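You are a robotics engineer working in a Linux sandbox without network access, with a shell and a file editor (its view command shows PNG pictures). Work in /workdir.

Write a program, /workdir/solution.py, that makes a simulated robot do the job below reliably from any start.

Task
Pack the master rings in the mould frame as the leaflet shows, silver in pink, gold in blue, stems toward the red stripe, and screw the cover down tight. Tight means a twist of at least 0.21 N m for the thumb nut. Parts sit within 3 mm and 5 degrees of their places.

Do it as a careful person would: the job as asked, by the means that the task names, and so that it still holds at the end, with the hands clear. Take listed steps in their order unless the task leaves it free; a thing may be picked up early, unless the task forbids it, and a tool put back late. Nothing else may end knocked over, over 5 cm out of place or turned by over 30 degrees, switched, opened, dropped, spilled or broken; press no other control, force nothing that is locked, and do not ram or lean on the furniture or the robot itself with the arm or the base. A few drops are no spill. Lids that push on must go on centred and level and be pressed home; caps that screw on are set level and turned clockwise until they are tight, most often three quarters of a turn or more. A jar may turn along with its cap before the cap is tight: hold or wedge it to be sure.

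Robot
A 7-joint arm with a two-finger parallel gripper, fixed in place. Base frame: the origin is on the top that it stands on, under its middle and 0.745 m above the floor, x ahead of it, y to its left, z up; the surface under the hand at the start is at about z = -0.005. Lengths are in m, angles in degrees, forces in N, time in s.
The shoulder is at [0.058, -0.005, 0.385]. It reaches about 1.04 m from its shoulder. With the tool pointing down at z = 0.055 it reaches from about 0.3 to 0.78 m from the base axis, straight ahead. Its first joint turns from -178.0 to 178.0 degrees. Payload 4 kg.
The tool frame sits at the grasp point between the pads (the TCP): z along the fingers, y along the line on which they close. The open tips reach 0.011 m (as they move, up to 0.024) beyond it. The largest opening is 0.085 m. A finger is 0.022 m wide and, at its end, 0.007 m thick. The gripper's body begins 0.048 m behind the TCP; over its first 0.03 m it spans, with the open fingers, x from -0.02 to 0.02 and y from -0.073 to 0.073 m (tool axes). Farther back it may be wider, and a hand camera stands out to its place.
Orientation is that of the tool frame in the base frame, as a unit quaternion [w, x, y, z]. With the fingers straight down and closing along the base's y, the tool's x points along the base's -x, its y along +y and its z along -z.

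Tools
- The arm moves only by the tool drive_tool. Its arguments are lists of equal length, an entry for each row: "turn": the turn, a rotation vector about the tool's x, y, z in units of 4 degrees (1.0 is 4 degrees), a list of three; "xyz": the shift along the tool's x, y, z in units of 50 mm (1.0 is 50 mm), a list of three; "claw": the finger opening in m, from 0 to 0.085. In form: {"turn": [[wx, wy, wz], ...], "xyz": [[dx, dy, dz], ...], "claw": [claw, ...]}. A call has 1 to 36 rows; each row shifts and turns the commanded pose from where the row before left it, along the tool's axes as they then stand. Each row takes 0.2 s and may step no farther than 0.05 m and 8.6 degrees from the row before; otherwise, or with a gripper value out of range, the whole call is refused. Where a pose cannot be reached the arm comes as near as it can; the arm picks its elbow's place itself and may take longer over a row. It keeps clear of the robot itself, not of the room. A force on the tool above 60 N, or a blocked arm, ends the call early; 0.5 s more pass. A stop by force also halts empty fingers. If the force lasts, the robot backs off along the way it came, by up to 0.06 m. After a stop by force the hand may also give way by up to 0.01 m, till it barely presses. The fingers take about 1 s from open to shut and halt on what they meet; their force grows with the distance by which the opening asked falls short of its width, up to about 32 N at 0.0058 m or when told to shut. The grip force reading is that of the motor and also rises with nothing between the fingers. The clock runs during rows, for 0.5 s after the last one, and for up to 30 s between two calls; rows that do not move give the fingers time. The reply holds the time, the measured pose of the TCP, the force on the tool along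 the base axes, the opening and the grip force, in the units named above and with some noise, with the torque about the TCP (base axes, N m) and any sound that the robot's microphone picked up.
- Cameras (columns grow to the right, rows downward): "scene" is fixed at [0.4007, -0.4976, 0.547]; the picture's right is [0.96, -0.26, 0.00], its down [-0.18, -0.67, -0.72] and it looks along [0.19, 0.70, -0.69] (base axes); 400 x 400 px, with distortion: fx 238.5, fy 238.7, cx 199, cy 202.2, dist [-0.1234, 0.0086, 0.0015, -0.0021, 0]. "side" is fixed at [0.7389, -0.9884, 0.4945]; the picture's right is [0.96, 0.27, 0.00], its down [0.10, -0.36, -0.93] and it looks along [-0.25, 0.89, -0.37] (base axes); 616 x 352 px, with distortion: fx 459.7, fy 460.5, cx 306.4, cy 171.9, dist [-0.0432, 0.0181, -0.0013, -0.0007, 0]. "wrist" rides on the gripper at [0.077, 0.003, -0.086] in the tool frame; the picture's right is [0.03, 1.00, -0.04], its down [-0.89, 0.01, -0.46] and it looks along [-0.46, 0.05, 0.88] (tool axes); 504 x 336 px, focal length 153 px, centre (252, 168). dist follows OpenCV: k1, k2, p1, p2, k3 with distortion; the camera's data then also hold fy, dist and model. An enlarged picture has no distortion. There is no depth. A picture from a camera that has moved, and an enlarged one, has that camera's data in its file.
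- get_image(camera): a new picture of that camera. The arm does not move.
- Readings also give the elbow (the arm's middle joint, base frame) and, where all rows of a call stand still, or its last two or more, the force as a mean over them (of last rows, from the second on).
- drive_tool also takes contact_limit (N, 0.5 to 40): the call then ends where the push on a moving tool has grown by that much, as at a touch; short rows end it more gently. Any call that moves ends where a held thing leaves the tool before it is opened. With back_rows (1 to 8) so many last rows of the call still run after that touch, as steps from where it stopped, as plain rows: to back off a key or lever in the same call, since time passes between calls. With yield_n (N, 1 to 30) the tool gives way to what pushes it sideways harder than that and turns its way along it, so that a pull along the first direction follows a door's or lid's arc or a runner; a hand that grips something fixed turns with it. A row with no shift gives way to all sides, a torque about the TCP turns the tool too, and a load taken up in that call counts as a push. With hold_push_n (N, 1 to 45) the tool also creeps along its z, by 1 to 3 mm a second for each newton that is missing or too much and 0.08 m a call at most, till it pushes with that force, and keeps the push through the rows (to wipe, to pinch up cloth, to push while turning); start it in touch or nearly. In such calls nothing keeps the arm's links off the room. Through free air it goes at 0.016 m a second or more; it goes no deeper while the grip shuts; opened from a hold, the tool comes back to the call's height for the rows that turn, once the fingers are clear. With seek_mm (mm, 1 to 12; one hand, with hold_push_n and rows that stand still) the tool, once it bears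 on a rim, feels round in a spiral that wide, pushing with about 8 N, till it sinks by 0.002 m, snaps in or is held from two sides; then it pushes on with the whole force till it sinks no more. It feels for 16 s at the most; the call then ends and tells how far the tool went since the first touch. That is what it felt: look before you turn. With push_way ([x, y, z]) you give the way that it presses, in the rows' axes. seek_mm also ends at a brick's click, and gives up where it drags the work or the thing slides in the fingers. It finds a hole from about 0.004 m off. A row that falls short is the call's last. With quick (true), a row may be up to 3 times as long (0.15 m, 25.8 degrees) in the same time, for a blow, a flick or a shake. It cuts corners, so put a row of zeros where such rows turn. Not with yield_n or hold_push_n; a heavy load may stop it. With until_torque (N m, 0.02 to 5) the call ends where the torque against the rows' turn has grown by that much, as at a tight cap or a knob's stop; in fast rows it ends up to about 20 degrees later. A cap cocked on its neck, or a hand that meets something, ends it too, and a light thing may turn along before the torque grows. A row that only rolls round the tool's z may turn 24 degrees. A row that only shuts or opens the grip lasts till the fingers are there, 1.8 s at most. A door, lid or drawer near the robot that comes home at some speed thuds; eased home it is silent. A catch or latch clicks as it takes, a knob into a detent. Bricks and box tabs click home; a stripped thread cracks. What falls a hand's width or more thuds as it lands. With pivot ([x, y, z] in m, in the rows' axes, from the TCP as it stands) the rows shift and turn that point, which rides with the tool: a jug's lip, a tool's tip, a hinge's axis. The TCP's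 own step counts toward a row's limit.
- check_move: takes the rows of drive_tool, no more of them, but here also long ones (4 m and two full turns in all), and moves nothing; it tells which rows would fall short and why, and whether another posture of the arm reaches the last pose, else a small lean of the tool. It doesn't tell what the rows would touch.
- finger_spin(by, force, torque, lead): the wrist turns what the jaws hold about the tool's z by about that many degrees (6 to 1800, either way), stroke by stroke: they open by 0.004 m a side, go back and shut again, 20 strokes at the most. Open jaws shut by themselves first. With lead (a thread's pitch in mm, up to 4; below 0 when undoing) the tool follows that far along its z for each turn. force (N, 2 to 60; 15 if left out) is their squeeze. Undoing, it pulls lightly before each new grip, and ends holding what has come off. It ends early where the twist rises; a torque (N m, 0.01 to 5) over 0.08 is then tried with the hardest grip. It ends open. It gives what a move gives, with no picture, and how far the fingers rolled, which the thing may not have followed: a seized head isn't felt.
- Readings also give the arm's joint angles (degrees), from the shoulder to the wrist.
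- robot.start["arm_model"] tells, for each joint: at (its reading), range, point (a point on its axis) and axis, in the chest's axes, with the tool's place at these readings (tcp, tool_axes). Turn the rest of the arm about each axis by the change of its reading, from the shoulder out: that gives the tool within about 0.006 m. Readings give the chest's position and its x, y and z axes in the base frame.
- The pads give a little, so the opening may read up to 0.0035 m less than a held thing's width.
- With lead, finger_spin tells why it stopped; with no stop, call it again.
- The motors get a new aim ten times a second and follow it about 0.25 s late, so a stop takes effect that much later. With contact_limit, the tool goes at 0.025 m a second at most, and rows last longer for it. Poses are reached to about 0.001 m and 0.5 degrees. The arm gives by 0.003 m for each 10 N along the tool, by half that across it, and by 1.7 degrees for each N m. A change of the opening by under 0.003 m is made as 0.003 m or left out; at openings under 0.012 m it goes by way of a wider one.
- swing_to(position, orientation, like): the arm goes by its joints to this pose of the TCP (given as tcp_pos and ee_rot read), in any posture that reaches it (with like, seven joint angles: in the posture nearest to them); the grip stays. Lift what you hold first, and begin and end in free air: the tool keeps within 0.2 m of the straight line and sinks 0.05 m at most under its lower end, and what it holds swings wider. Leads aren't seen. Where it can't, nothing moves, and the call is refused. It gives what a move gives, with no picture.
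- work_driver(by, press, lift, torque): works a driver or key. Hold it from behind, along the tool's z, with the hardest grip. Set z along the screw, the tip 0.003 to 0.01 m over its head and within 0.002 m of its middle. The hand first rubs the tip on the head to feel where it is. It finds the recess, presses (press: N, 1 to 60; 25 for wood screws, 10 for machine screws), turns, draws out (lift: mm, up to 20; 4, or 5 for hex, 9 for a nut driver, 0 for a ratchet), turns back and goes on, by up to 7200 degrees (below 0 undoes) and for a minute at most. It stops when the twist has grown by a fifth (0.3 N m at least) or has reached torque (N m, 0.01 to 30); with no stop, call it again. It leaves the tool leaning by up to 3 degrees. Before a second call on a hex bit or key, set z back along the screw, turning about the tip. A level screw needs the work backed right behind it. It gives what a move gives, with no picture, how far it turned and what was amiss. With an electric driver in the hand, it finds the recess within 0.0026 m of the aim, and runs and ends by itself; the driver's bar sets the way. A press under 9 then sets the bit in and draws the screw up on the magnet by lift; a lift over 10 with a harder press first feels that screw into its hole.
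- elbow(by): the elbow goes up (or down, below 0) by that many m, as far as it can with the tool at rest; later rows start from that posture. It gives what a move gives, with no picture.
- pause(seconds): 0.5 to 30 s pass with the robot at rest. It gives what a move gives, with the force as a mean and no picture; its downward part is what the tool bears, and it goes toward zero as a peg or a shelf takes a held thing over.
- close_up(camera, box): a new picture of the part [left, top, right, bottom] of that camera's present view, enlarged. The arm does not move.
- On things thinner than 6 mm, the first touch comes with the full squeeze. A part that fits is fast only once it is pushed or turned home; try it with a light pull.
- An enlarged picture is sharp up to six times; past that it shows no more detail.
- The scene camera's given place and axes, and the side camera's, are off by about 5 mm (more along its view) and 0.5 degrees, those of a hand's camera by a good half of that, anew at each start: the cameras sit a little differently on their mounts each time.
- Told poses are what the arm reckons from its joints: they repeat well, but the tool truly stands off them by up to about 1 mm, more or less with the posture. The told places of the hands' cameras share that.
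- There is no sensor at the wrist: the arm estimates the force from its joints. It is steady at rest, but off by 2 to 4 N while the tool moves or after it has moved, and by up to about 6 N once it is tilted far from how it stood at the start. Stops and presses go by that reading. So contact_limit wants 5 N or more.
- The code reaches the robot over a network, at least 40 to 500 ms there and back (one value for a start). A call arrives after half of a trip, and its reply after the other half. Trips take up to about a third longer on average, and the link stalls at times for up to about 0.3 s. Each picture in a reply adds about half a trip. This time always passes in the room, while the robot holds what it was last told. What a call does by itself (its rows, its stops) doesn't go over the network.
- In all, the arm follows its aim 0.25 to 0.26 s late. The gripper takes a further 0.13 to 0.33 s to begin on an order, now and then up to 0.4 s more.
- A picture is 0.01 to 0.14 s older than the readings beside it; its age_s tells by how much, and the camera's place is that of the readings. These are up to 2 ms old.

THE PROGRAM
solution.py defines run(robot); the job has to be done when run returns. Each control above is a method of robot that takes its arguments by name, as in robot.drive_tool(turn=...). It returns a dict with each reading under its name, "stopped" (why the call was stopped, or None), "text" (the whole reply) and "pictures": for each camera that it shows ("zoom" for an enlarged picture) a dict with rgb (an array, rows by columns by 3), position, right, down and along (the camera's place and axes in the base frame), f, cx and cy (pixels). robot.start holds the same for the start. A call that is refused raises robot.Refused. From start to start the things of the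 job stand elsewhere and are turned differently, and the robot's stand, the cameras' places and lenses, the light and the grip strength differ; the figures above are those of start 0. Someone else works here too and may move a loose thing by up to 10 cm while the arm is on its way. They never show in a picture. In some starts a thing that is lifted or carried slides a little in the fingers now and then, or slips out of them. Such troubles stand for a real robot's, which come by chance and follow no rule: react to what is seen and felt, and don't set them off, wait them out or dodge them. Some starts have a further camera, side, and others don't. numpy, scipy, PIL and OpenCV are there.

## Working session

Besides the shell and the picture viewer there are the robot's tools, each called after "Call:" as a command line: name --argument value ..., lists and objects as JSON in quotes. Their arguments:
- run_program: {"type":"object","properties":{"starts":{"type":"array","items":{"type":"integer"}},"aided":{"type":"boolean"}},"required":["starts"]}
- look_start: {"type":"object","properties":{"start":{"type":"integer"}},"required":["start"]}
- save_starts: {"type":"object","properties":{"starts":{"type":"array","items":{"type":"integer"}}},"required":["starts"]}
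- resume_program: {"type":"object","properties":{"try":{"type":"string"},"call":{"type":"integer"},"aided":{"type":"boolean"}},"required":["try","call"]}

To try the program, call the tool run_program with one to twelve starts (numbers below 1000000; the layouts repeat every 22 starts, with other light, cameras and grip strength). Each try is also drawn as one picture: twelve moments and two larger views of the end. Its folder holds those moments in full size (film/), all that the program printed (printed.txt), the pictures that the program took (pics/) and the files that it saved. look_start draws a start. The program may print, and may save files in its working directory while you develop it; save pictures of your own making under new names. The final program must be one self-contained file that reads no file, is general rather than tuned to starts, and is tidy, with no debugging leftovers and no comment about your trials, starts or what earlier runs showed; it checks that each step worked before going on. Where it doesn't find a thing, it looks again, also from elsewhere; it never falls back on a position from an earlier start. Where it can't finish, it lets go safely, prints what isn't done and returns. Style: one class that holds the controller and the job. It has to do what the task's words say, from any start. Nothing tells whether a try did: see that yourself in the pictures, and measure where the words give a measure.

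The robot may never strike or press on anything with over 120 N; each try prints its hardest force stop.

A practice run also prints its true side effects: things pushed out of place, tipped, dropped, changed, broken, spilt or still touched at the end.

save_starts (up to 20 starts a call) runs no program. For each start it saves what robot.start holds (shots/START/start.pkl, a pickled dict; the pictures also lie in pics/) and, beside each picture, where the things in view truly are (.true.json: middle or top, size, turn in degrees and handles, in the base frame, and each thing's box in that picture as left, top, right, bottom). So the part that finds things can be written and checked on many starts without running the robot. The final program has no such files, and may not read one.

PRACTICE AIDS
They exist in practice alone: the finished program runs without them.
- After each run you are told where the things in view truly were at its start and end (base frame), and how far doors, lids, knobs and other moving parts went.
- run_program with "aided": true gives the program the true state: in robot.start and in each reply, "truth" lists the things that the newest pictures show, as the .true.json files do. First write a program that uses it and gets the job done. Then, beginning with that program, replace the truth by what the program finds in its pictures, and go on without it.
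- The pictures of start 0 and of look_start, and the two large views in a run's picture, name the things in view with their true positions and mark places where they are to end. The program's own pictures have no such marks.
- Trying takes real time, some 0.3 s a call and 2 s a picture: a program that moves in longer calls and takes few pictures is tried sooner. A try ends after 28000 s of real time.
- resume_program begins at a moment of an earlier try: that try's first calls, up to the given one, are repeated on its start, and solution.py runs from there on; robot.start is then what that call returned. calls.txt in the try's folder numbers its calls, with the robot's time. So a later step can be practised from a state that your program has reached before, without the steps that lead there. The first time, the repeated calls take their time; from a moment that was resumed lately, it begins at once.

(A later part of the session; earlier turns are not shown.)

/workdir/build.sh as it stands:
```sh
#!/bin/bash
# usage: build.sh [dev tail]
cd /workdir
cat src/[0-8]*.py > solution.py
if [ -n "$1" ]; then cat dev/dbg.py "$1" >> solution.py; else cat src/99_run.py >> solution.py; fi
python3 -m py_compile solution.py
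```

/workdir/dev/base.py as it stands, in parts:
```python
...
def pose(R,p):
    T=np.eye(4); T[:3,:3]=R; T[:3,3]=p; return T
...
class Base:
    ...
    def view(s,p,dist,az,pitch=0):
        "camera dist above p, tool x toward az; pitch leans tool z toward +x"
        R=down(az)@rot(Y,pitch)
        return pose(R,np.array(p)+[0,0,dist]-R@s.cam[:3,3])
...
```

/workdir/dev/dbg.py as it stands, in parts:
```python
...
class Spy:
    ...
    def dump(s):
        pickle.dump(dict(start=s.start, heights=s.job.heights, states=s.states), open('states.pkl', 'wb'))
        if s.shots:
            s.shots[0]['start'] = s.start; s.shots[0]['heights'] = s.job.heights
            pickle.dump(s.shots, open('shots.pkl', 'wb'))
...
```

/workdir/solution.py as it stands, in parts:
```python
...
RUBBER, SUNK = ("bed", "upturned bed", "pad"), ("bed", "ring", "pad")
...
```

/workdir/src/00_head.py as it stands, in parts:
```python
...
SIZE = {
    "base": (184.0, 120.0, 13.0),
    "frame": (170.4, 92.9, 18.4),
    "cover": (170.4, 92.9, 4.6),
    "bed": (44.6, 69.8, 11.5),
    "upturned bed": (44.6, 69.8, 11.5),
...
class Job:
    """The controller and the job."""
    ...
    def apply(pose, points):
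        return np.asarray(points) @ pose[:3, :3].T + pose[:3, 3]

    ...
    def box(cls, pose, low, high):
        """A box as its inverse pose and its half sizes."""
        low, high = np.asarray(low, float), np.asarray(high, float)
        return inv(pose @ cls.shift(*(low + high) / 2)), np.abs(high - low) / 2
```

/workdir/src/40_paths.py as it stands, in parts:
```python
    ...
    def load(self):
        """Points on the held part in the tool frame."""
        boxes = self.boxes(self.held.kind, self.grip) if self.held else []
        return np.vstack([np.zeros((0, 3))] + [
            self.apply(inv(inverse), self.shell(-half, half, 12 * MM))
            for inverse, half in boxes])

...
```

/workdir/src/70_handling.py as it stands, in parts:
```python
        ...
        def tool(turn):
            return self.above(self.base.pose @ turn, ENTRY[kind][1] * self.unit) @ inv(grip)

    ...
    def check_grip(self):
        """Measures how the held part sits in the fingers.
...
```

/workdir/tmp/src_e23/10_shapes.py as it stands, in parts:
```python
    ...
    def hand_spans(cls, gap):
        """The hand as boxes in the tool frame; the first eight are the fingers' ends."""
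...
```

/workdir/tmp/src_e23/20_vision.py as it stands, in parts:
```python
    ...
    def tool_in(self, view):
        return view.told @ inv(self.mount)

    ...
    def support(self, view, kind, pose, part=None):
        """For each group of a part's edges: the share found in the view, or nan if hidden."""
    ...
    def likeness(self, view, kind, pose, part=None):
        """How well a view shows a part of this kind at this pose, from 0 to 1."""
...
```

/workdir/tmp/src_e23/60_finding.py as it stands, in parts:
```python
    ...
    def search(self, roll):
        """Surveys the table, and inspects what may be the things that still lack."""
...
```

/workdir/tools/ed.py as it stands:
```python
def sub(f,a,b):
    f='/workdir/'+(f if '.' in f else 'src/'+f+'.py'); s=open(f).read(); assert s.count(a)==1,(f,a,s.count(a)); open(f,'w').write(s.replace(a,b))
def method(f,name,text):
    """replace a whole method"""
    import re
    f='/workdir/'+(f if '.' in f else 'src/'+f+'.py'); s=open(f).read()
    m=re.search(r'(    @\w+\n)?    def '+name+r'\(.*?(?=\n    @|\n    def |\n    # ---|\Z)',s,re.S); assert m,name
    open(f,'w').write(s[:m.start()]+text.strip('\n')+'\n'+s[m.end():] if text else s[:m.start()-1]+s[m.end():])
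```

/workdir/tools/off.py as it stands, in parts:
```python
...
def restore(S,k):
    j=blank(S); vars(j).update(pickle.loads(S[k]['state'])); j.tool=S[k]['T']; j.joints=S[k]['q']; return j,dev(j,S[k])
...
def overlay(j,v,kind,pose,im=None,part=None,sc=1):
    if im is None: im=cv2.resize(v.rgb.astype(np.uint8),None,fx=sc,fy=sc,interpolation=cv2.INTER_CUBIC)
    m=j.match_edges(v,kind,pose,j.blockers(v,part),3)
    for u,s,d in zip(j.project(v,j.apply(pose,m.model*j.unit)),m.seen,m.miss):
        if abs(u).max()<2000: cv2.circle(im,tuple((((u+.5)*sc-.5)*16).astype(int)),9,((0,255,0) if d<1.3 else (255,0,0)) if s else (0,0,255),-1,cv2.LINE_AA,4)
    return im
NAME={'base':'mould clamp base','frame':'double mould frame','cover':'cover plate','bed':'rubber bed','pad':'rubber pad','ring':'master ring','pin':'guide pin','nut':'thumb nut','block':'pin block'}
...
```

```bash
cd /workdir; sed -n 1,34p src/60_finding.py; sed -n 88,132p src/60_finding.py; sed -n 160,215p src/60_finding.py; sed -n 244,310p src/60_finding.py
```

```text
    # ------------------------------------------------------------- finding

    def vantage(self, part, attitudes, unlike, distance=0.2, spread=0.42):
        """A tool pose from which a part is seen well, and differently than from other poses."""
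        target, boxes, load = part.pose[:3, 3], self.scenery(), self.load()
        if attitudes is None:
            attitudes = [self.attitude(self.bearing(target - SHOULDER), tilt, roll)
                         for tilt in (-15, 0, 15, 30, 45, 60) for roll in range(-135, 136, 45)]
        others = [target - (tool @ self.mount)[:3, 3] for tool in unlike]
        rays = itertools.product((0.1, -0.2, -0.45), (0, 0.45, -0.45), (1,))
        options = []
        for attitude, ray, times in itertools.product(attitudes, rays, (1, 1.3, 1.7, 2.2)):
            sight, tool = attitude[:3, :3] @ ray / norm(ray), attitude.copy()
            tool[:3, 3] = target - sight * distance * times - attitude[:3, :3] @ self.mount[:3, 3]
            apart = [norm(sight - other / norm(other)) for other in others]
            options.append((2 * times + 8 * (1 + sight[2]) + self.difference(self.tool, tool)[1] / 150
                            + 20 * max(0, spread - min(apart, default=spread)), tool))

        def drawbacks(tool):
            strain = self.strain(tool)
            if np.isinf(strain):
                return strain
            view = self.foresee(tool)
            eye = self.eye(view)[:3, 3]
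            model = np.vstack(self.edges(part.kind, self.apply(inv(part.pose), eye) / self.unit))
            seen = self.visible(view, self.apply(part.pose, model[:, :3] * self.unit),
                                self.blockers(view, part))
            screened = self.room(np.linspace(eye, target, 30)[:-3]).min() < 0.015
            low = max(0, self.table + 0.1 - tool[2, 3])
            return (strain + 8 * (1 - seen.mean()) + 5 * screened + 500 * low
                    + 3 * self.risk(tool, self.gap, boxes, [load], 20 * MM))

        return self.cheapest(options, drawbacks, 30)


    def off_sight(self, view, pose, part):
        """How far a part is from the line of sight to a pose."""
        eye = self.eye(view)[:3, 3]
        ray = (pose[:3, 3] - eye) / norm(pose[:3, 3] - eye)
        return norm(np.cross(part.pose[:3, 3] - eye, ray))

    def taken(self, part, view, pose):
        """Whether what a view shows at a pose is a known thing that looks like the part."""
        twins = self.every("pad" if part.kind == "upturned bed" else part.kind)
        if part.kind == "pin":
            studs = np.multiply([(STUD_X, 0, STUD_HEIGHT), (-STUD_X, 0, STUD_HEIGHT)], self.unit)
            twins += [self.new_part("pin", self.base.pose @ self.shift(*stud)) for stud in studs]
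        return any(other is not part and self.off_sight(view, pose, other) < 0.012 for other in twins)

    def relocate(self, part, pose):
        """Notes a part's new pose; the parts of the mould go along with each other."""
        part.pose = pose
        for other in self.parts:
            if other.seat is not None and part.seat is not None:
                other.pose = pose @ inv(part.seat) @ other.seat

    def measure(self, part, sightings):
        """Works out a part's pose from several sightings. Tells whether they agree."""
        if part.kind == "lying pin":
            part.pose = sightings[-1][1]
            return self.off_sight(*sightings[0], part) < 6 * MM
        if part.kind == "standing ring":
            verdicts = [self.agreement(part, sightings, pose) for _, pose in sightings]
            score, part.pose = max(verdicts, key=lambda verdict: verdict[0])
            return score > 0.7
        tilt = 9 * any(pose[2, 2] < 0.9999 for _, pose in sightings)
        freedom = (9, 9, 9 * (part.seat is None), tilt, tilt, 9)
        self.relocate(part, self.fit(sightings, part.kind, freedom, part, reaches=()))
        return (all(self.off_sight(*sighting, part) < 1.8 * MM for sighting in sightings)
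                and (part.kind != "ring" or part.pose[2, 2] > 0.66))

    def agreement(self, part, sightings, pose):
        """The least likeness in any view of a part that leans as at a pose, and where it is then."""
        kind, views = part.kind, [view for view, _ in sightings]
        pose = self.fit(sightings, kind, (9, 9, 9, 0, 0, 0), part, (), pose)
        pose = self.fit([(view, pose) for view in views], kind, (3, 3, 3, 5, 5, 3), part)
        return min(self.likeness(view, kind, self.fit([(view, pose)], kind, (1, 1, 0, 0, 0, 0), part), part)
                   for view in views), pose


    def plausible(self, part):
        """Whether a part is neither up in the air nor sunk into something."""
        top = part.pose[None, :3, 3]
        foot = top - Z * SIZE[part.kind][2] * self.unit * max(0, part.pose[2, 2])
        if part.kind in ("frame", "cover") and self.distances(top, self.scenery([part]))[0] < -MM:
            return False
        stand = [self.box(np.eye(4), *STAND[0])]
        return -3 * MM < foot[0, 2] - self.table < 0.06 or abs(self.distances(foot, stand)[0]) < 4 * MM

    @staticmethod
    def new_part(kind, pose):
        return SimpleNamespace(kind=kind, pose=pose, origin=pose, seat=None, fallen=False,
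                               colour=None, warmth=0.0, misses=[])

    def find_base(self, views):
        """Finds the base, and measures the parts' scale and the camera's mounting on it."""
        for pose in self.candidates("base", views, self.level("base"))[:3]:
            base, sightings = self.new_part("base", pose), []
            heading = self.bearing(pose[:3, 3] - SHOULDER)
            for roll, distance in ((0, 0.42), (-120, 0.24), (-120, 0.18), (-40, 0.18), (-40, 0.3),
                                   (40, 0.18), (40, 0.18), (120, 0.18), (120, 0.24)):
                attitudes = [self.attitude(heading, tilt, roll) for tilt in (0, 10)]
                lately = [self.tool_in(view) for view, _ in sightings[-3:]]
                if not self.face(base, attitudes, lately, distance=distance, spread=0.8):
                    continue
                view = self.look(self.around(base.pose[:3, 3], 0.125 if sightings else 0.2))
                hits = [hit for rise in (-0.035, 0, 0.035) for hit in self.detect(
                    view, "base", base.pose[:3, 3] + Z * rise * distance, 0.12)]
                score, seeming = max(hits, key=lambda hit: hit[0], default=(0, None))
                if score > 0.6:
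                    if norm((seeming - base.pose)[:2, 3]) > 0.025:
                        sightings = []
                    sightings.append((view, seeming))
                    base.pose = self.above(seeming, pose[2, 3] - seeming[2, 3])
            if len(sightings) > 5 and self.calibrate(base, sightings):
                base.seat, self.base = np.eye(4), base
                self.parts.append(base)
                return
            self.unit, self.correction = MM, np.eye(4)
        raise self.Trouble("the base is not to be seen")

    def calibrate(self, base, sightings):
        """Fits the base to its sightings and to a touch. Tells whether the views agree with it."""
        def agreed():
            return np.median([self.likeness(view, "base", base.pose) for view, _ in sightings]) > 0.6

        base.pose = self.fit(sightings, "base", (20, 20, 20, 0, 0, 9), calibrate=True)
        if not agreed():
            return False
        sightings = [(view, base.pose) for view, _ in sightings]
        felt = self.above(base.pose, self.probe(base.pose))
        base.pose = self.fit(sightings, "base", (9, 9, 0, 0, 0, 9), pose=felt, calibrate=True)
        self.table = base.pose[2, 3] - SIZE["base"][2] * self.unit
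        return agreed()


    def gather(self, kind, poses, radius):
        """Inspects poses until no part of a kind lacks."""
        for pose in poses:
            part = self.new_part(kind, pose)
            free = kind in ROUND or not any(
                self.lies_on(part, other) for other in self.parts if other.kind not in ROUND)
            if len(self.every(kind)) < STOCK[kind] and free and self.inspect(part, radius):
                self.parts.append(part)

    def lies_on(self, part, other, margin=0.0):
        """Whether a part's middle is within the outline of another."""
        offset = np.abs(self.apply(inv(other.pose), part.pose[:3, 3]))[:2]
        half = np.multiply(SIZE[other.kind][:2], self.unit / 2)
        return part is not other and np.all(offset < half + margin)

    def every(self, kind):
        return [part for part in self.parts if part.kind.endswith(kind.split()[-1])]

    def search(self, roll):
        """Surveys the table, and inspects what may be the things that still lack."""
        sweeps, views = self.survey(roll)
        if self.base is None:
            self.heights = self.relief(sweeps)
            self.map_room(0.08)
            self.find_base(views)
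            self.heights = self.relief(sweeps)
        for kind, count in STOCK.items():
            if kind != "pin" and len(self.every(kind)) < count:
                self.gather(kind, self.candidates(kind, views, self.level(kind))[:count + 3], 0.03)
        for block in self.every("block"):
            middle = self.shift(*block.pose[:2, 3], self.level("pin"))
            self.gather("pin", [middle] * 4, self.extent("block"))
            if len(self.every("pin")) < 2:
                self.parts = [part for part in self.parts if part is not block]

    def take_stock(self):
        """Finds the base and all the parts, looking again from elsewhere for any that lack."""
        for roll in (0, 25, -25, 0):
            try:
                self.search(roll)
            except self.Trouble:
                self.lift(0.03)
            lacking = [kind for kind, count in STOCK.items() if len(self.every(kind)) < count]
            if not lacking:
                break
        else:
            raise self.Trouble("not found: " + ", ".join(lacking))
        silver, gold = sorted(self.every("ring"), key=lambda ring: ring.warmth)
        silver.colour, gold.colour = "silver", "gold"
        for part in self.every("ring") + self.every("pad"):
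            x, y, height = np.divide(SIZE[part.kind], (2, 2, 1)) * self.unit
            self.rests.append(self.box(part.pose, (-x, -y, self.table - part.pose[2, 3]), (x, y, -height)))
        self.spots = [self.apply(part.pose, X * x * self.unit)[:2] for part in self.parts
                      for x in SPOTS.get(part.kind, ())]
        span = (gold.pose - silver.pose)[:2, 3]
        if norm(span) < 0.08:
            middle = self.shift(*silver.pose[:2, 3] + span / 2, self.table)
            plate = middle @ self.turn(Z, self.bearing(span))
            self.rests.append(self.box(plate, *np.multiply(RING_REST, self.unit)))
        self.map_room(0.03)
```

```bash
cd /workdir; grep -n "fetch/drag[ /][0-9fl]" runs/082_start147/log.txt | grep -v find_again | cut -c1-250; sed -n '560,700p' runs/082_start129/log.txt | grep -v "try_travel\|shot\|settle" | cut -c1-210 | sed 's/assemble.install.//; s/q \[[^]]*\]//; s/M \[[^]]*\]//' | head -70
```

```text
587:#476 t752.3 assemble/install/fetch/drag/feel 9 {'contact_limit': 7} [541.8 690.6  23.3] q [ 69  93   5  20  45  53 -75] F [0.1, -2.1, 3.5] M [0.17, 0.2, 0.26] gap 0.0 35.1 
588:#477 t759.0 assemble/install/fetch/drag 30 {'contact_limit': 20} [393.8 715.6  24.8] q [ 82  88   8  32  45  56 -89] F [-0.5, -1.4, -1.1] M [0.21, -0.24, 0.24] gap 0.0 35.1 
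589:#478 t760.6 assemble/install/fetch/drag/lift 5  [393.3 715.1  58.5] q [ 82  84   8  35  45  56 -88] F [-0.3, -1.2, -1.7] M [0.18, -0.14, 0.29] gap 0.0 35.3 
705:#567 t905.2 assemble/install/fetch/drag/feel 9 {'contact_limit': 7} [478.4 697.9  23.2] q [ 74  93   1  20  49  60 -82] F [-0.3, -2.6, 4.7] M [0.16, 0.13, 0.19] gap 0.0 35.1 
706:#568 t912.0 assemble/install/fetch/drag 31 {'contact_limit': 20} [330.  726.   24.6] q [ 86  93   2  20  47  68 -90] F [-1.4, 0.8, 2.8] M [0.14, 0.09, 0.07] gap 0.0 34.9 
707:#569 t913.7 assemble/install/fetch/drag/lift 5  [331.7 724.9  58.7] q [ 86  88   2  25  47  68 -90] F [0.1, -0.7, 1.8] M [0.07, 0.19, 0.03] gap 0.0 35.6 
DBG sight frame None r0.015 [458.6 191.3  27.1] 42.8 [ 1. nan  1.  1.] cpu 0.0
DBG sight frame None r0.015 [459.2 191.2  27.1] 42.8 [ 1. nan nan  1.] cpu 0.0
DBG measure frame [458.9 191.3  27.1] 42.8 True TRUE [ 0.7 -1.   0.2] yaw 0.2 tilt 0/0 cpu 0.0
DBG close_in frame [459.2 191.2  27.1] 42.8 TRUE [ 0.5 -0.7  0.2] yaw 0.2 tilt 0/0 cpu 1.8
DBG check_grip bed d [-3.2  0.1  1.6] [-0.   3.   0.1] TRUE [ 3.6  0.8 -2.9] yaw -0.1 tilt 0/3 cpu 0.7
#474 t718.1 place/feel 13 {'contact_limit': 7} [471.1 226.   54. ]  F [-0.3, -1.3, 2.5]  gap 44.4 11.4 stopped in row 6: the force on the to
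#475 t719.5 place/release/set_claw 2  [470.7 226.2  53.5]  F [-0.1, -1.2, 0.0]  gap 49.1 0.1 
#476 t721.0 place/release/lift 5  [470.2 225.8  88.4]  F [0.9, -0.2, 0.3]  gap 49.1 0.1 
DBG place bed done cpu 3.3
#478 t723.9 confirm/probe/set_claw 2  [496.5 198.2  84.2]  F [0.2, -0.8, -0.1]  gap 0.0 23.3 
#479 t725.8 confirm/probe/feel 6 {'contact_limit': 12} [496.4 197.   55.7]  F [-0.6, -2.7, -0.1]  gap 0.0 23.4 
#480 t729.2 confirm/probe/feel 24 {'contact_limit': 6} [495.8 198.7  46.2]  F [0.0, -1.0, 0.9]  gap 0.0 20.6 stopped in row 14: the force on 
#481 t730.3 confirm/probe/rest 0 {'seconds': 0.5} [495.8 198.8  46.2]  F [0.0, -1.2, 0.8]  gap 0.0 19.7 
#482 t731.1 confirm/probe/lift 1  [496.2 198.   49.9]  F [0.3, 0.2, 0.0]  gap 0.0 23.2 
#483 t733.3 confirm/probe/feel 18 {'contact_limit': 6} [496.3 198.4  46.3]  F [1.4, -1.8, 2.0]  gap 0.0 20.2 stopped in row 8: the force on th
#484 t734.4 confirm/probe/rest 0 {'seconds': 0.5} [496.3 198.5  46.3]  F [1.6, -1.9, 1.8]  gap 0.0 20.1 
#485 t751.5 confirm/probe 3 {'hold_push_n': 12, 'seek_mm': 5} [493.1 203.7  44.2]  F [-0.6, -3.9, 7.1]  gap 0.0 19.7 
#486 t752.3 confirm/probe/lift 1  [493.7 205.   45.4]  F [-0.5, -2.9, 2.5]  gap 0.0 19.8 
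#487 t753.8 confirm/probe/feel 16 {'contact_limit': 6} [494.  205.1  45.9]  F [-0.5, -1.9, 2.5]  gap 0.0 23.3 stopped in row 4: the force on
#488 t754.9 confirm/probe/rest 0 {'seconds': 0.5} [494.  205.1  45.8]  F [-0.4, -1.4, 2.3]  gap 0.0 23.0 
#489 t771.9 confirm/probe 3 {'hold_push_n': 12, 'seek_mm': 5} [484.7 206.1  44.2]  F [4.0, -7.6, 9.1]  gap 0.0 19.8 
#490 t772.7 confirm/probe/lift 1  [484.  209.   45.3]  F [3.6, -3.6, 4.4]  gap 0.0 20.1 
#491 t774.1 confirm/probe/feel 22 {'contact_limit': 6} [484.4 209.2  46.1]  F [1.3, -1.4, 3.7]  gap 0.0 20.1 stopped in row 4: the force on t
#492 t775.2 confirm/probe/rest 0 {'seconds': 0.5} [484.4 209.2  46.1]  F [1.6, -1.0, 3.7]  gap 0.0 19.5 
#493 t792.2 confirm/probe 3 {'hold_push_n': 12, 'seek_mm': 5} [484.7 204.5  45.7]  F [6.2, 0.3, 6.0]  gap 0.0 19.7 
#494 t792.9 confirm/probe/lift 1  [482.2 203.9  46.8]  F [4.5, -0.6, 3.0]  gap 0.0 23.0 
#495 t794.4 confirm/probe/feel 22 {'contact_limit': 6} [482.2 203.7  46.5]  F [2.9, -0.8, 3.8]  gap 0.0 23.1 stopped in row 4: the force on th
#496 t795.5 confirm/probe/rest 0 {'seconds': 0.5} [482.2 203.7  46.5]  F [2.9, -0.9, 3.7]  gap 0.0 23.4 
#497 t796.3 confirm/probe/lift 1  [481.9 203.3  48.1]  F [3.3, 1.5, -1.6]  gap 0.0 23.1 
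#498 t798.1 confirm/probe/lift 6  [479.9 202.3  89.1]  F [1.0, -0.3, -0.3]  gap 0.0 23.5 
DBG probe 2.37 cpu 0.2
#500 t799.9 confirm/probe/set_claw 2  [469.9 227.6  84.3]  F [1.2, 0.8, 0.1]  gap 0.0 23.0 
#501 t801.7 confirm/probe/feel 6 {'contact_limit': 12} [470.4 227.   60.6]  F [-0.4, -3.1, 10.0]  gap 0.0 20.3 
#502 t803.4 confirm/probe/feel 29 {'contact_limit': 6} [472.6 226.7  60. ]  F [-0.1, -0.2, 2.9]  gap 0.0 22.7 stopped in row 6: the force on
#503 t804.5 confirm/probe/rest 0 {'seconds': 0.5} [472.6 226.7  60. ]  F [-0.1, -0.1, 2.8]  gap 0.0 23.0 
#504 t805.3 confirm/probe/lift 1  [472.2 226.6  63. ]  F [1.3, -0.5, -0.2]  gap 0.0 23.5 
#505 t807.4 confirm/probe/feel 32 {'contact_limit': 6} [471.6 225.8  60.4]  F [0.3, -1.0, 0.3]  gap 0.0 19.7 stopped in row 7: the force on t
#506 t808.5 confirm/probe/rest 0 {'seconds': 0.5} [471.6 225.7  60.4]  F [0.5, -0.9, 0.2]  gap 0.0 19.9 
#507 t825.7 confirm/probe 3 {'hold_push_n': 12, 'seek_mm': 5} [480.1 220.   50.1]  F [-1.0, -2.2, 5.9]  gap 0.0 23.3 
#508 t826.5 confirm/probe/lift 1  [480.5 219.5  52.5]  F [1.4, -3.2, 3.8]  gap 0.0 22.9 
#509 t828.8 confirm/probe/feel 25 {'contact_limit': 6} [480.3 219.2  52.1]  F [0.8, -2.8, 3.4]  gap 0.0 23.0 stopped in row 9: the force on th
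#510 t829.9 confirm/probe/rest 0 {'seconds': 0.5} [480.2 219.4  52. ]  F [1.7, -3.4, 4.3]  gap 0.0 23.4 
#511 t846.6 confirm/probe 3 {'hold_push_n': 12, 'seek_mm': 5} [480.7 219.2  49.2]  F [-0.2, 0.1, 8.4]  gap 0.0 23.5 
#512 t847.5 confirm/probe/lift 1  [481.3 218.3  51.7]  F [2.2, -0.3, 2.7]  gap 0.0 22.9 
#513 t849.4 confirm/probe/feel 25 {'contact_limit': 6} [481.2 218.3  51.5]  F [0.9, -1.2, 4.8]  gap 0.0 23.3 stopped in row 7: the force on the
#514 t850.5 confirm/probe/rest 0 {'seconds': 0.5} [481.2 218.3  51.7]  F [2.1, -0.4, 3.9]  gap 0.0 22.5 
#515 t867.5 confirm/probe 3 {'hold_push_n': 12, 'seek_mm': 5} [481.2 218.2  48.1]  F [1.3, -1.4, 10.6]  gap 0.0 23.5 
#516 t868.4 confirm/probe/lift 1  [481.8 217.7  49.9]  F [2.4, -2.0, 4.4]  gap 0.0 22.9 
#517 t870.8 confirm/probe/feel 25 {'contact_limit': 6} [481.7 217.9  50.7]  F [1.7, 0.2, 4.3]  gap 0.0 22.7 stopped in row 9: the force on th
#518 t871.9 confirm/probe/rest 0 {'seconds': 0.5} [481.8 218.   51. ]  F [3.3, -0.6, 3.8]  gap 0.0 23.1 
#519 t872.7 confirm/probe/lift 1  [480.9 217.8  53.8]  F [2.9, -1.2, 2.4]  gap 0.0 23.1 
#520 t874.5 confirm/probe/lift 6  [480.1 217.4  93.1]  F [0.8, -1.3, 0.7]  gap 0.0 23.3 
DBG probe 6.87 cpu 0.2
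DBG sight frame None r0.015 [458.1 191.5  27.1] 43.1 [1.   1.   0.72 1.  ] cpu 0.1
DBG TROUBLE the bed does not sit in its place run/run/confirm
#526 t881.8 withdraw/set_claw 2  [481.7 151.  114.4]  F [-0.3, 0.3, 0.0]  gap 12.7 0.2 
#527 t882.6 withdraw/lift 1  [481.9 150.8 115.3]  F [0.6, 0.3, -1.0]  gap 12.7 0.0 
DBG sight base None r0.020 [458.2 190.8   8.5] -137.0 [0.96 0.97  nan 1.  ] cpu 0.0
DBG sight base None r0.020 [458.9 191.    8.5] -137.2 [0.98 1.    nan 0.88] cpu 0.0
DBG measure base [458.6 190.9   8.5] -137.1 True TRUE [-1.7  0.1 -0.6] yaw 0.1 tilt 0/0 cpu 0.0
DBG find_again base True [458.6 190.9   8.5] -137.1 cpu 2.1
DBG sight bed pink r0.020 NONE TRUE [-0.3 -1.5  9.7] yaw 1.4 tilt 17/0 cpu 0.1
DBG sight bed pink r0.020 NONE TRUE [-0.3 -1.5  9.7] yaw 1.4 tilt 17/0 cpu 0.1
DBG sight bed pink r0.130 [477.5 216.8  20.2] -137.3 [0.91 1.   1.  ] cpu 0.0
DBG sight bed pink r0.020 NONE TRUE [-1.2  0.9  9.6] yaw 0.3 tilt 17/0 cpu 0.1
DBG sight bed pink r0.020 [476.  215.2  25.2] -126.9 [0.59 1.   0.56] cpu 0.1
DBG measure bed [476.8 215.8  26.8] -129.1 True TRUE [-2.4  1.   3. ] yaw -7.9 tilt 17/0 cpu 0.0
DBG find_again bed True [476.8 215.8  26.8] -129.1 cpu 5.7
DBG choose_hold bed yaw 90 tilt 0 direct True side (90, -15) cpu 3.6
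#548 t914.6 fetch/pick/set_claw 2  [571.  217.3 120.6]  F [-0.4, 0.7, -0.8]  gap 56.8 0.1 
```

```bash
cd /workdir; grep -n "check_grip bed\|check_grip/look" runs/082_start129/log.txt | sed -n 1,24p | cut -c1-160; echo; grep -h "DBG check_grip bed" runs/07[35]*/log.txt runs/082*/log.txt | awk '{print}' | cut -c16-130 | python -c "
import sys,re
L=sys.stdin.read().splitlines(); n=0
for l in L:
    m=re.search(r'TRUE \[(.*?)\]',l)
    if m and max(abs(float(x)) for x in m[1].split()[:2])>1.6: print(l); n+=1
print(n,len(L))"
```

```text
333:#287 shot 94 assemble/install/place/check_grip/look
347:#296 shot 97 assemble/install/place/check_grip/look
356:#304 shot 98 assemble/install/place/check_grip/look
365:#312 shot 99 assemble/install/place/check_grip/look
407:#343 shot 104 assemble/install/place/check_grip/look
421:#352 shot 107 assemble/install/place/check_grip/look
428:#358 shot 108 assemble/install/place/check_grip/look
439:#368 shot 109 assemble/install/place/check_grip/look
448:#376 shot 110 assemble/install/place/check_grip/look
488:#405 shot 115 assemble/install/place/check_grip/look
501:#413 shot 118 assemble/install/place/check_grip/look
553:#454 shot 123 assemble/install/place/check_grip/look
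554:DBG check_grip bed d [-0.1 -0.1  1.5] [-0.  -0.2  0. ] TRUE [ 1.3  1.1 -1.7] yaw -0.4 tilt 0/0 cpu 0.7
567:#463 shot 126 assemble/install/place/check_grip/look
568:DBG check_grip bed d [-3.2  0.1  1.6] [-0.   3.   0.1] TRUE [ 3.6  0.8 -2.9] yaw -0.1 tilt 0/3 cpu 0.7
883:#707 shot 164 assemble/install/place/check_grip/look
884:DBG check_grip bed d [-2.8  0.6  9.3] [ -0.1 -11.9   2.2] TRUE [ 0.5 -0.7  0.1] yaw 1.1 tilt 31/30 cpu 0.2
1021:#807 shot 192 assemble/install/place/check_grip/look
1022:DBG check_grip bed d [ 0.5 -0.4  0.1] [0.2 2.7 0.4] TRUE [-0.9  1.8  0.3] yaw 1.2 tilt 51/51 cpu 0.6
1035:#816 shot 195 assemble/install/place/check_grip/look
1036:DBG check_grip bed d [-0.4 -0.1  1.1] [-0.  -0.4  0.3] TRUE [-0.5  1.1 -0.3] yaw 0.4 tilt 2/0 cpu 0.7
1086:#856 shot 199 assemble/install/place/check_grip/look
1087:DBG check_grip bed d [-0.1 -0.1  1.2] [-0.  -0.1  0.3] TRUE [ 0.7  0.7 -1.2] yaw 0.2 tilt 0/0 cpu 0.2
1099:#864 shot 202 assemble/install/place/check_grip/look

bed d [-3.1 -0.2  1.9] [0.  3.4 0.1] TRUE [ 3.2  0.5 -1.5] yaw 0.6 tilt 0/4 cpu 0.7
bed d [-0.   0.   0.4] [-0.   0.1 -0. ] TRUE [ 2.8  0.5 -1.3] yaw 0.0 tilt 4/0 cpu 0.2
bed d [0. 0. 0.] [ 0.  0. -0.] TRUE [7.8 0.5 9. ] yaw 0.0 tilt 21/0 cpu 0.7
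bed d [-3.2  0.1  2.5] [-0.   3.7 -0.2] TRUE [ 2.6  1.1 -2.4] yaw 0.2 tilt 0/4 cpu 0.7
bed d [0.2 0.1 1.9] [ 0.  -4.9  0.3] TRUE [ 3.3 -0.4 -2.9] yaw 0.1 tilt 4/5 cpu 0.1
bed d [-3.2  0.1  2. ] [0.  3.4 0.3] TRUE [ 2.   0.4 -1.8] yaw -0.2 tilt 0/3 cpu 0.7
bed d [ 0.1 -0.   1.5] [ 0.  -3.8 -0.1] TRUE [ 2.  -0.3 -2. ] yaw -0.1 tilt 3/4 cpu 0.1
bed d [-3.2 -0.   2.8] [0.  3.3 0. ] TRUE [ 2.1  0.1 -1.8] yaw -0.0 tilt 0/3 cpu 0.7
bed d [-0.  -0.   0.2] [ 0.  -0.1  0.1] TRUE [ 1.8  0.2 -2.3] yaw -0.3 tilt 4/1 cpu 0.1
bed d [ 0.3 -0.1  3.8] [-0.1  2.4 -0. ] TRUE [ 2.4 -0.2 -3.2] yaw 0.2 tilt 5/3 cpu 0.7
bed d [-3.2  0.1  1.6] [-0.   3.   0.1] TRUE [ 3.6  0.8 -2.9] yaw -0.1 tilt 0/3 cpu 0.7
bed d [ 0.5 -0.4  0.1] [0.2 2.7 0.4] TRUE [-0.9  1.8  0.3] yaw 1.2 tilt 51/51 cpu 0.6
12 73
```

```bash
cd /workdir; export OMP_NUM_THREADS=1; cat > tmp/t4.py <<'EOF'
import sys,re; sys.path.insert(0,'/workdir/tools')
from off import *
ims=[]
S=pickle.load(open('/workdir/runs/082_start129/shots.pkl','rb'))
for k in (123,126):
    j,v=restore(S,k); tool=j.tool_in(v); known=tool@j.grip
    j.look=lambda *a,**kw: v
    a=overlay(j,v,'bed',known,None,j.held); j.check_grip(); new=tool@j.grip
    print(k,j.support(v,'bed',known,j.held),j.likeness(v,'bed',known,j.held),j.support(v,'bed',new,j.held),j.likeness(v,'bed',new,j.held))
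    ims+=[v.rgb.astype(np.uint8),a,overlay(j,v,'bed',new,None,j.held)]
cv2.imwrite('tmp/a.png',np.vstack([np.hstack(ims[:3]),np.hstack(ims[3:])])[...,::-1])
EOF
python tmp/t4.py; grep -n "def match_edges" -A75 src/20_vision.py | head -150
```

```text
123 [0.25  1.    0.472] 0.41203703703703703 [0.65  0.958 0.694] 0.7087962962962964
126 [0.55  1.    0.889] 0.6814814814814816 [  nan 1.    0.861] 0.8958333333333334
96:    def match_edges(self, view, kind, pose, boxes, reach):
97-        """Pairs each visible edge sample with the likeliest edge within reach pixels."""
98-        groups = self.edges(kind, self.apply(inv(pose), self.eye(view)[:3, 3]) / self.unit)
99-        model = np.vstack(groups)
100-        points = self.apply(pose, model[:, :3] * self.unit)
101-        pixels = self.project(view, points)
102-        tangent = self.project(view, points + 1e-4 * model[:, 3:] @ pose[:3, :3].T) - pixels
103-        tangent /= norm(tangent, axis=1, keepdims=True) + 1e-12
104-        normal = tangent[:, ::-1] * (-1, 1)
105-        steps = np.arange(-reach - 1, reach + 1.01, 0.5)
106-        across = pixels[:, None] + steps[:, None] * normal[:, None]
107-        left, middle, right = (self.sample(view.tone, across + s * tangent[:, None])
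108-                               for s in (-1, 0, 1))
109-        if kind in GLEAM:
110-            slope = self.ridges(view, across[:, 1:-1], normal, 1.64 * GLEAM[kind] * self.detail(view, pose))
111-        else:
112-            profile = (left + middle + right) / 3
113-            slope = norm(profile[:, 2:] - profile[:, :-2], axis=2)
114-        askew = norm(right - left, axis=2)[:, 2:-2] / 2
115-        before, here, after = slope[:, :-2], slope[:, 1:-1], slope[:, 2:]
116-        peak = (here >= before) & (here > after) & (here > 2.2 * view.noise) & (here > 1.7 * askew)
117-        offset = steps[2:-2] + 0.25 * (before - after) / np.minimum(before - 2 * here + after, -1e-6)
118-        offset = np.where(peak, offset, 1e3)
119-        rank = np.sqrt(here) * np.exp(-(offset / reach) ** 2)
120-        rows, best = np.arange(len(model)), rank.argmax(axis=1)
121-        seen = self.visible(view, points, boxes)
122-        return SimpleNamespace(
123-            model=model[:, :3], normal=normal, seen=seen, miss=np.abs(offset).min(axis=1),
124-            target=pixels + offset[rows, best][:, None] * normal,
125-            weight=seen * peak[rows, best] * np.minimum(1, here[rows, best] / (8 * view.noise)),
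126-            group=np.repeat(np.arange(len(groups)), [len(group) for group in groups]))
127-
128-    def fit(self, sightings, kind, freedom, part=None, reaches=(4, 3, 2, 2), pose=None,
129-            pivot=None, calibrate=False):
130-        """Moves a part's model onto its edges in some views, and returns its pose.
131-
132-        sightings are pairs of a view and the pose that the part seems to have in it.
133-        freedom holds the expected shifts (mm) and turns (degrees) from pose, along the
134-        axes of pivot. With calibrate, the scale and the camera's mounting are fitted too.
135-        """
136-        views = [view for view, _ in sightings]
137-        pose = sightings[-1][1] if pose is None else pose
138-        pivot = pose if pivot is None else pivot
139-        inner, unit, correction = inv(pivot) @ pose, self.unit, self.correction
140-        spread = np.r_[freedom, np.multiply((0.05, 4, 4, 4, 0.5, 0.5, 0.5), calibrate)]
141-        spread[5] *= kind not in ROUND
142-        free = np.flatnonzero(spread)
143-        boxes = [self.blockers(view, part) for view in views]
144-
145-        def unpack(state):
146-            return (pivot @ self.motion(state[:6]) @ inner, unit * (1 + state[6]),
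147-                    correction @ self.motion(state[7:]))
148-
149-        def misses(state, matches):
150-            place, scale, mounting = unpack(state)
151-            return np.concatenate([
152-                ((self.project(view, self.apply(place, match.model * scale), view.told @ mounting)
153-                  - match.target) * match.normal).sum(axis=1)
154-                for view, match in zip(views, matches)])
155-
156-        def improve(state, matches, tolerance):
157-            trust = np.concatenate([match.weight for match in matches])
158-            error = misses(state, matches)
159-            slopes = np.column_stack([
160-                (misses(state + 1e-3 * spread * (np.arange(13) == i), matches) - error) / 1e-3
161-                for i in free])
162-            for _ in range(4):
163-                weighted = slopes.T * trust / (1 + (error / tolerance) ** 2)
164-                step = -np.linalg.solve(weighted @ slopes + np.eye(len(free)),
165-                                        weighted @ error + state[free] / spread[free])
166-                state[free] += step * spread[free]
167-                error = error + slopes @ step
168-
169-        found = np.zeros(13)
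170-        if len(views) > 1:
171-            own = [self.match_edges(view, kind, seeming, blocking, 2)
```

View /workdir/tmp/a.png

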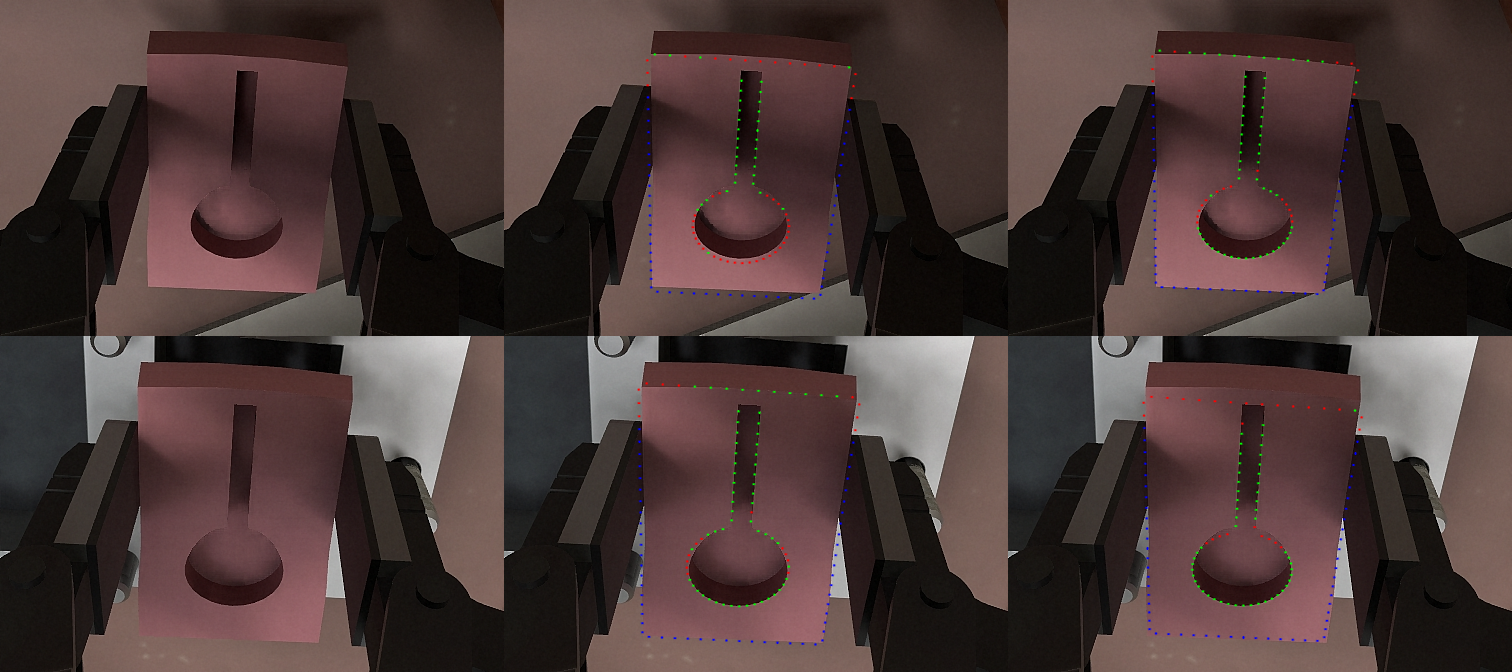

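```bash
cd /workdir; grep -n "def blockers" -A24 src/20_vision.py; grep -n "def support" -A22 src/20_vision.py; export OMP_NUM_THREADS=1; cat > tmp/mk.py <<'EOF'
import sys,re; sys.path.insert(0,'/workdir/tools')
from off import *
out=[]
for f in sorted(glob.glob('/workdir/runs/07[2-9]*/shots.pkl')+glob.glob('/workdir/runs/08*/shots.pkl')):
    S=pickle.load(open(f,'rb'))
    for k,s in enumerate(S):
        if 'check_grip' in s['who']:
            st=pickle.loads(s['state'])
            if st['held'].kind in ('bed','pad'):
                out.append((f.split('/')[-2],k,[dict(s,start=S[0]['start'],heights=None)]))
pickle.dump(out,open('/workdir/tmp/held.pkl','wb')); print(len(out))
EOF
python tmp/mk.py
```

```text
56:    def blockers(self, view, part=None):
57-        """The boxes that may stand between the camera and a part."""
58-        tool = self.tool_in(view)
59-        boxes = [self.box(tool, *span) for span in self.hand_spans(view.gap)[:12]]
60-        if self.held is not None and self.held is not part:
61-            boxes += self.boxes(self.held.kind, tool @ self.grip)
62-        return boxes + self.scenery([part, *self.every("bed")])
63-
64-    def visible(self, view, points, boxes):
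65-        pixels = self.project(view, points)
66-        seen = np.all((pixels > 3) & (pixels < view.size - 4), axis=1)
67-        eye = self.eye(view)[:3, 3]
68-        end = 1 - 2 * MM / norm(points - eye, axis=1)
69-        for inverse, half in boxes:
70-            start = self.apply(inverse, eye)
71-            ray = self.apply(inverse, points) - start + 1e-12
72-            near = (-np.sign(ray) * (half + 0.7 * MM) - start) / ray
73-            far = (np.sign(ray) * (half + 0.7 * MM) - start) / ray
74-            seen &= np.maximum(near.max(axis=1), 0) >= np.minimum(far.min(axis=1), end)
75-        return seen
76-
77-    @staticmethod
78-    def sample(image, pixels):
79-        pixels = pixels.astype(np.float32)
80-        return cv2.remap(image, pixels[..., 0], pixels[..., 1], cv2.INTER_LINEAR,
182:    def support(self, view, kind, pose, part=None):
183-        """For each group of a part's edges: the share found in the view, or nan if hidden."""
184-        match = self.match_edges(view, kind, pose, self.blockers(view, part), 3)
185-        found = match.miss < np.clip(0.5 * self.detail(view, pose), 1.0, 2.5)
186-        shares = []
187-        for index in range(match.group.max() + 1):
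188-            group = match.group == index
189-            seen = match.seen & group
190-            shares.append(found[seen].mean() if seen.sum() > 0.25 * group.sum() else np.nan)
191-        return np.array(shares)
192-
193-    def colour(self, view, pose, points):
194-        pixels = self.project(view, self.apply(pose, np.asarray(points)[:, :3] * self.unit))
195-        return self.sample(view.rgb, pixels[None])[0] + 1.0
196-
197-    def tint(self, view, kind, pose):
198-        """The log ratios red to green and blue to green of a ring, a nut or a rubber part."""
199-        if kind == "ring":
200-            points = np.vstack([self.line((0, -14, -2), (0, -36, -2), 30),
201-                                self.circle(0, 0, 0, 19.7, 50)])
202-            colours = self.colour(view, pose, points)
203-            colours = colours[np.argsort(colours.sum(axis=1))[20:]]
204-        elif kind == "nut":
218
```

```bash
cd /workdir; export OMP_NUM_THREADS=1; grep -n "def likeness" -A16 src/20_vision.py; cat > tmp/ev.py <<'EOF'
import sys,re; sys.path.insert(0,'/workdir/tools')
from off import *
D=pickle.load(open('/workdir/tmp/held.pkl','rb'))
edges0,block0=Job.edges,Job.blockers
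def variant(name):
    Job.edges,Job.blockers=edges0,block0
    if 'b' in name: Job.blockers=lambda self,view,part=None:[self.box(self.tool_in(view),*s) for s in self.hand_spans(view.gap)[:8]]
    if 'e' in name:
        def edges(self,kind,eye):
            g=edges0(self,kind,eye)
            for a in g: a[:,0]*=.95
            g[0]=g[0][abs(g[0][:,3])>.5]
            return g
        Job.edges=edges
for name in ('-','b','e','be'):
    variant(name); R={'bed':[],'pad':[]}
    for run,k,S in D:
        j,v=restore(S,0); kind=j.held.kind
        if kind=='pad' and 'e' in name: continue
        j.look=lambda *a,**kw: v
        j.check_grip(); pose=j.tool@j.grip
        c=j.apply(pose,-Z*SIZE[kind][2]/2*j.unit); ts=[t for t in S[0]['truth'] if t['name']==NAME[kind]]
        if not ts: continue
        t=min(ts,key=lambda t:norm(t['centre']-c)); e=(t['centre']-c)@j.tool[:3,:3]*1e3
        if norm(e)<40: R[kind].append([*e,t['tilt']-np.degrees(np.arccos(min(1,pose[2,2]))),t['tilt']])
    for kind,r in R.items():
        if r: r=np.array(r); print(name,kind,len(r),'median',np.median(r[:,:4],0),'mean abs',abs(r[:,:4]).mean(0),'x>1.6:',(abs(r[:,0])>1.6).sum(),'x>2.5:',(abs(r[:,0])>2.5).sum(),flush=True)
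EOF
timeout 560 python tmp/ev.py
```

```text
229:    def likeness(self, view, kind, pose, part=None):
230-        """How well a view shows a part of this kind at this pose, from 0 to 1."""
231-        shares = self.support(view, kind, pose, part)
232-        if kind == "base":
233-            shares = shares[:2]
234-        hidden = np.isnan(shares)
235-        if hidden.mean() > (0 if part is None else 0.5) or (kind == "ring" and hidden[0]):
236-            return 0.0
237-        score = (np.nanmean(shares) + np.nanmin(shares)) / 2
238-        if kind == "ring" and part and part.colour:
239-            score *= self.rubber_colour(*0.6 * self.tint(view, kind, pose)) is None
240-        if kind == "standing ring":
241-            others = [box for other in self.parts if other is not part
242-                      for box in self.boxes(other.kind, other.pose)]
243-            free = self.distances(self.apply(pose, [-11 * self.unit * Z]), others)[0] > MM
244-            score *= free * (not hidden.any()) * self.stem_contrast(view, pose)
245-        if kind == "pin":
- bed 158 median [-0.09   0.117 -0.941 -0.187] mean abs [0.648 0.52  1.355 0.768] x>1.6: 13 x>2.5: 7
- pad 60 median [-0.169 -0.116 -0.983 -0.206] mean abs [ 0.482  0.364  1.064 10.77 ] x>1.6: 0 x>2.5: 0
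b bed 158 median [-0.131  0.069 -0.94  -0.181] mean abs [0.598 0.513 1.426 0.774] x>1.6: 7 x>2.5: 4
b pad 60 median [-0.187 -0.18  -0.954 -0.19 ] mean abs [0.464 0.389 1.018 9.781] x>1.6: 0 x>2.5: 0
e bed 158 median [-0.17   0.096 -0.735 -0.271] mean abs [0.642 0.51  1.303 0.898] x>1.6: 8 x>2.5: 5
be bed 158 median [-0.165  0.089 -0.734 -0.282] mean abs [0.639 0.511 1.31  0.878] x>1.6: 8 x>2.5: 5
```

```bash
cd /workdir; export OMP_NUM_THREADS=1; python - <<'EOF'
import sys; sys.path.insert(0,'tools')
from ed import *
sub('20_vision','''        """The boxes that may stand between the camera and a part."""
        tool = self.tool_in(view)
        boxes = [self.box(tool, *span) for span in self.hand_spans(view.gap)[:12]]
''','''        """The boxes that may hide a part. Held rubber is seen from end to end between the knuckles."""
        tool, between = self.tool_in(view), part and part is self.held and part.kind in RUBBER
        boxes = [self.box(tool, *span) for span in self.hand_spans(view.gap)[:8 if between else 12]]
''')
EOF
sed -i "s/for name in ('-','b','e','be')/for name in ('-',)/" tmp/ev.py; timeout 500 python tmp/ev.py; cp -r src tmp/src_e24; ./build.sh; python -c "import solution"; tail -8 solution.py; grep -n "open(\|pickle\|DBG\|truth" solution.py; md5sum solution.py
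```

```text
- bed 158 median [-0.131  0.069 -0.943 -0.181] mean abs [0.568 0.515 1.399 0.654] x>1.6: 7 x>2.5: 4
- pad 60 median [-0.187 -0.18  -0.954 -0.19 ] mean abs [0.464 0.389 1.018 9.781] x>1.6: 0 x>2.5: 0
            self.faults += [str(error), f"not in place: {', '.join(names)}"]
        self.retire()
        print(f"Not done: {'; '.join(self.faults)}." if self.faults
              else "The mould is packed, and both nuts are tight.")


def run(robot):
    Job(robot).run()
eb01c23587f9678f15b5824336fb72f3  solution.py
```

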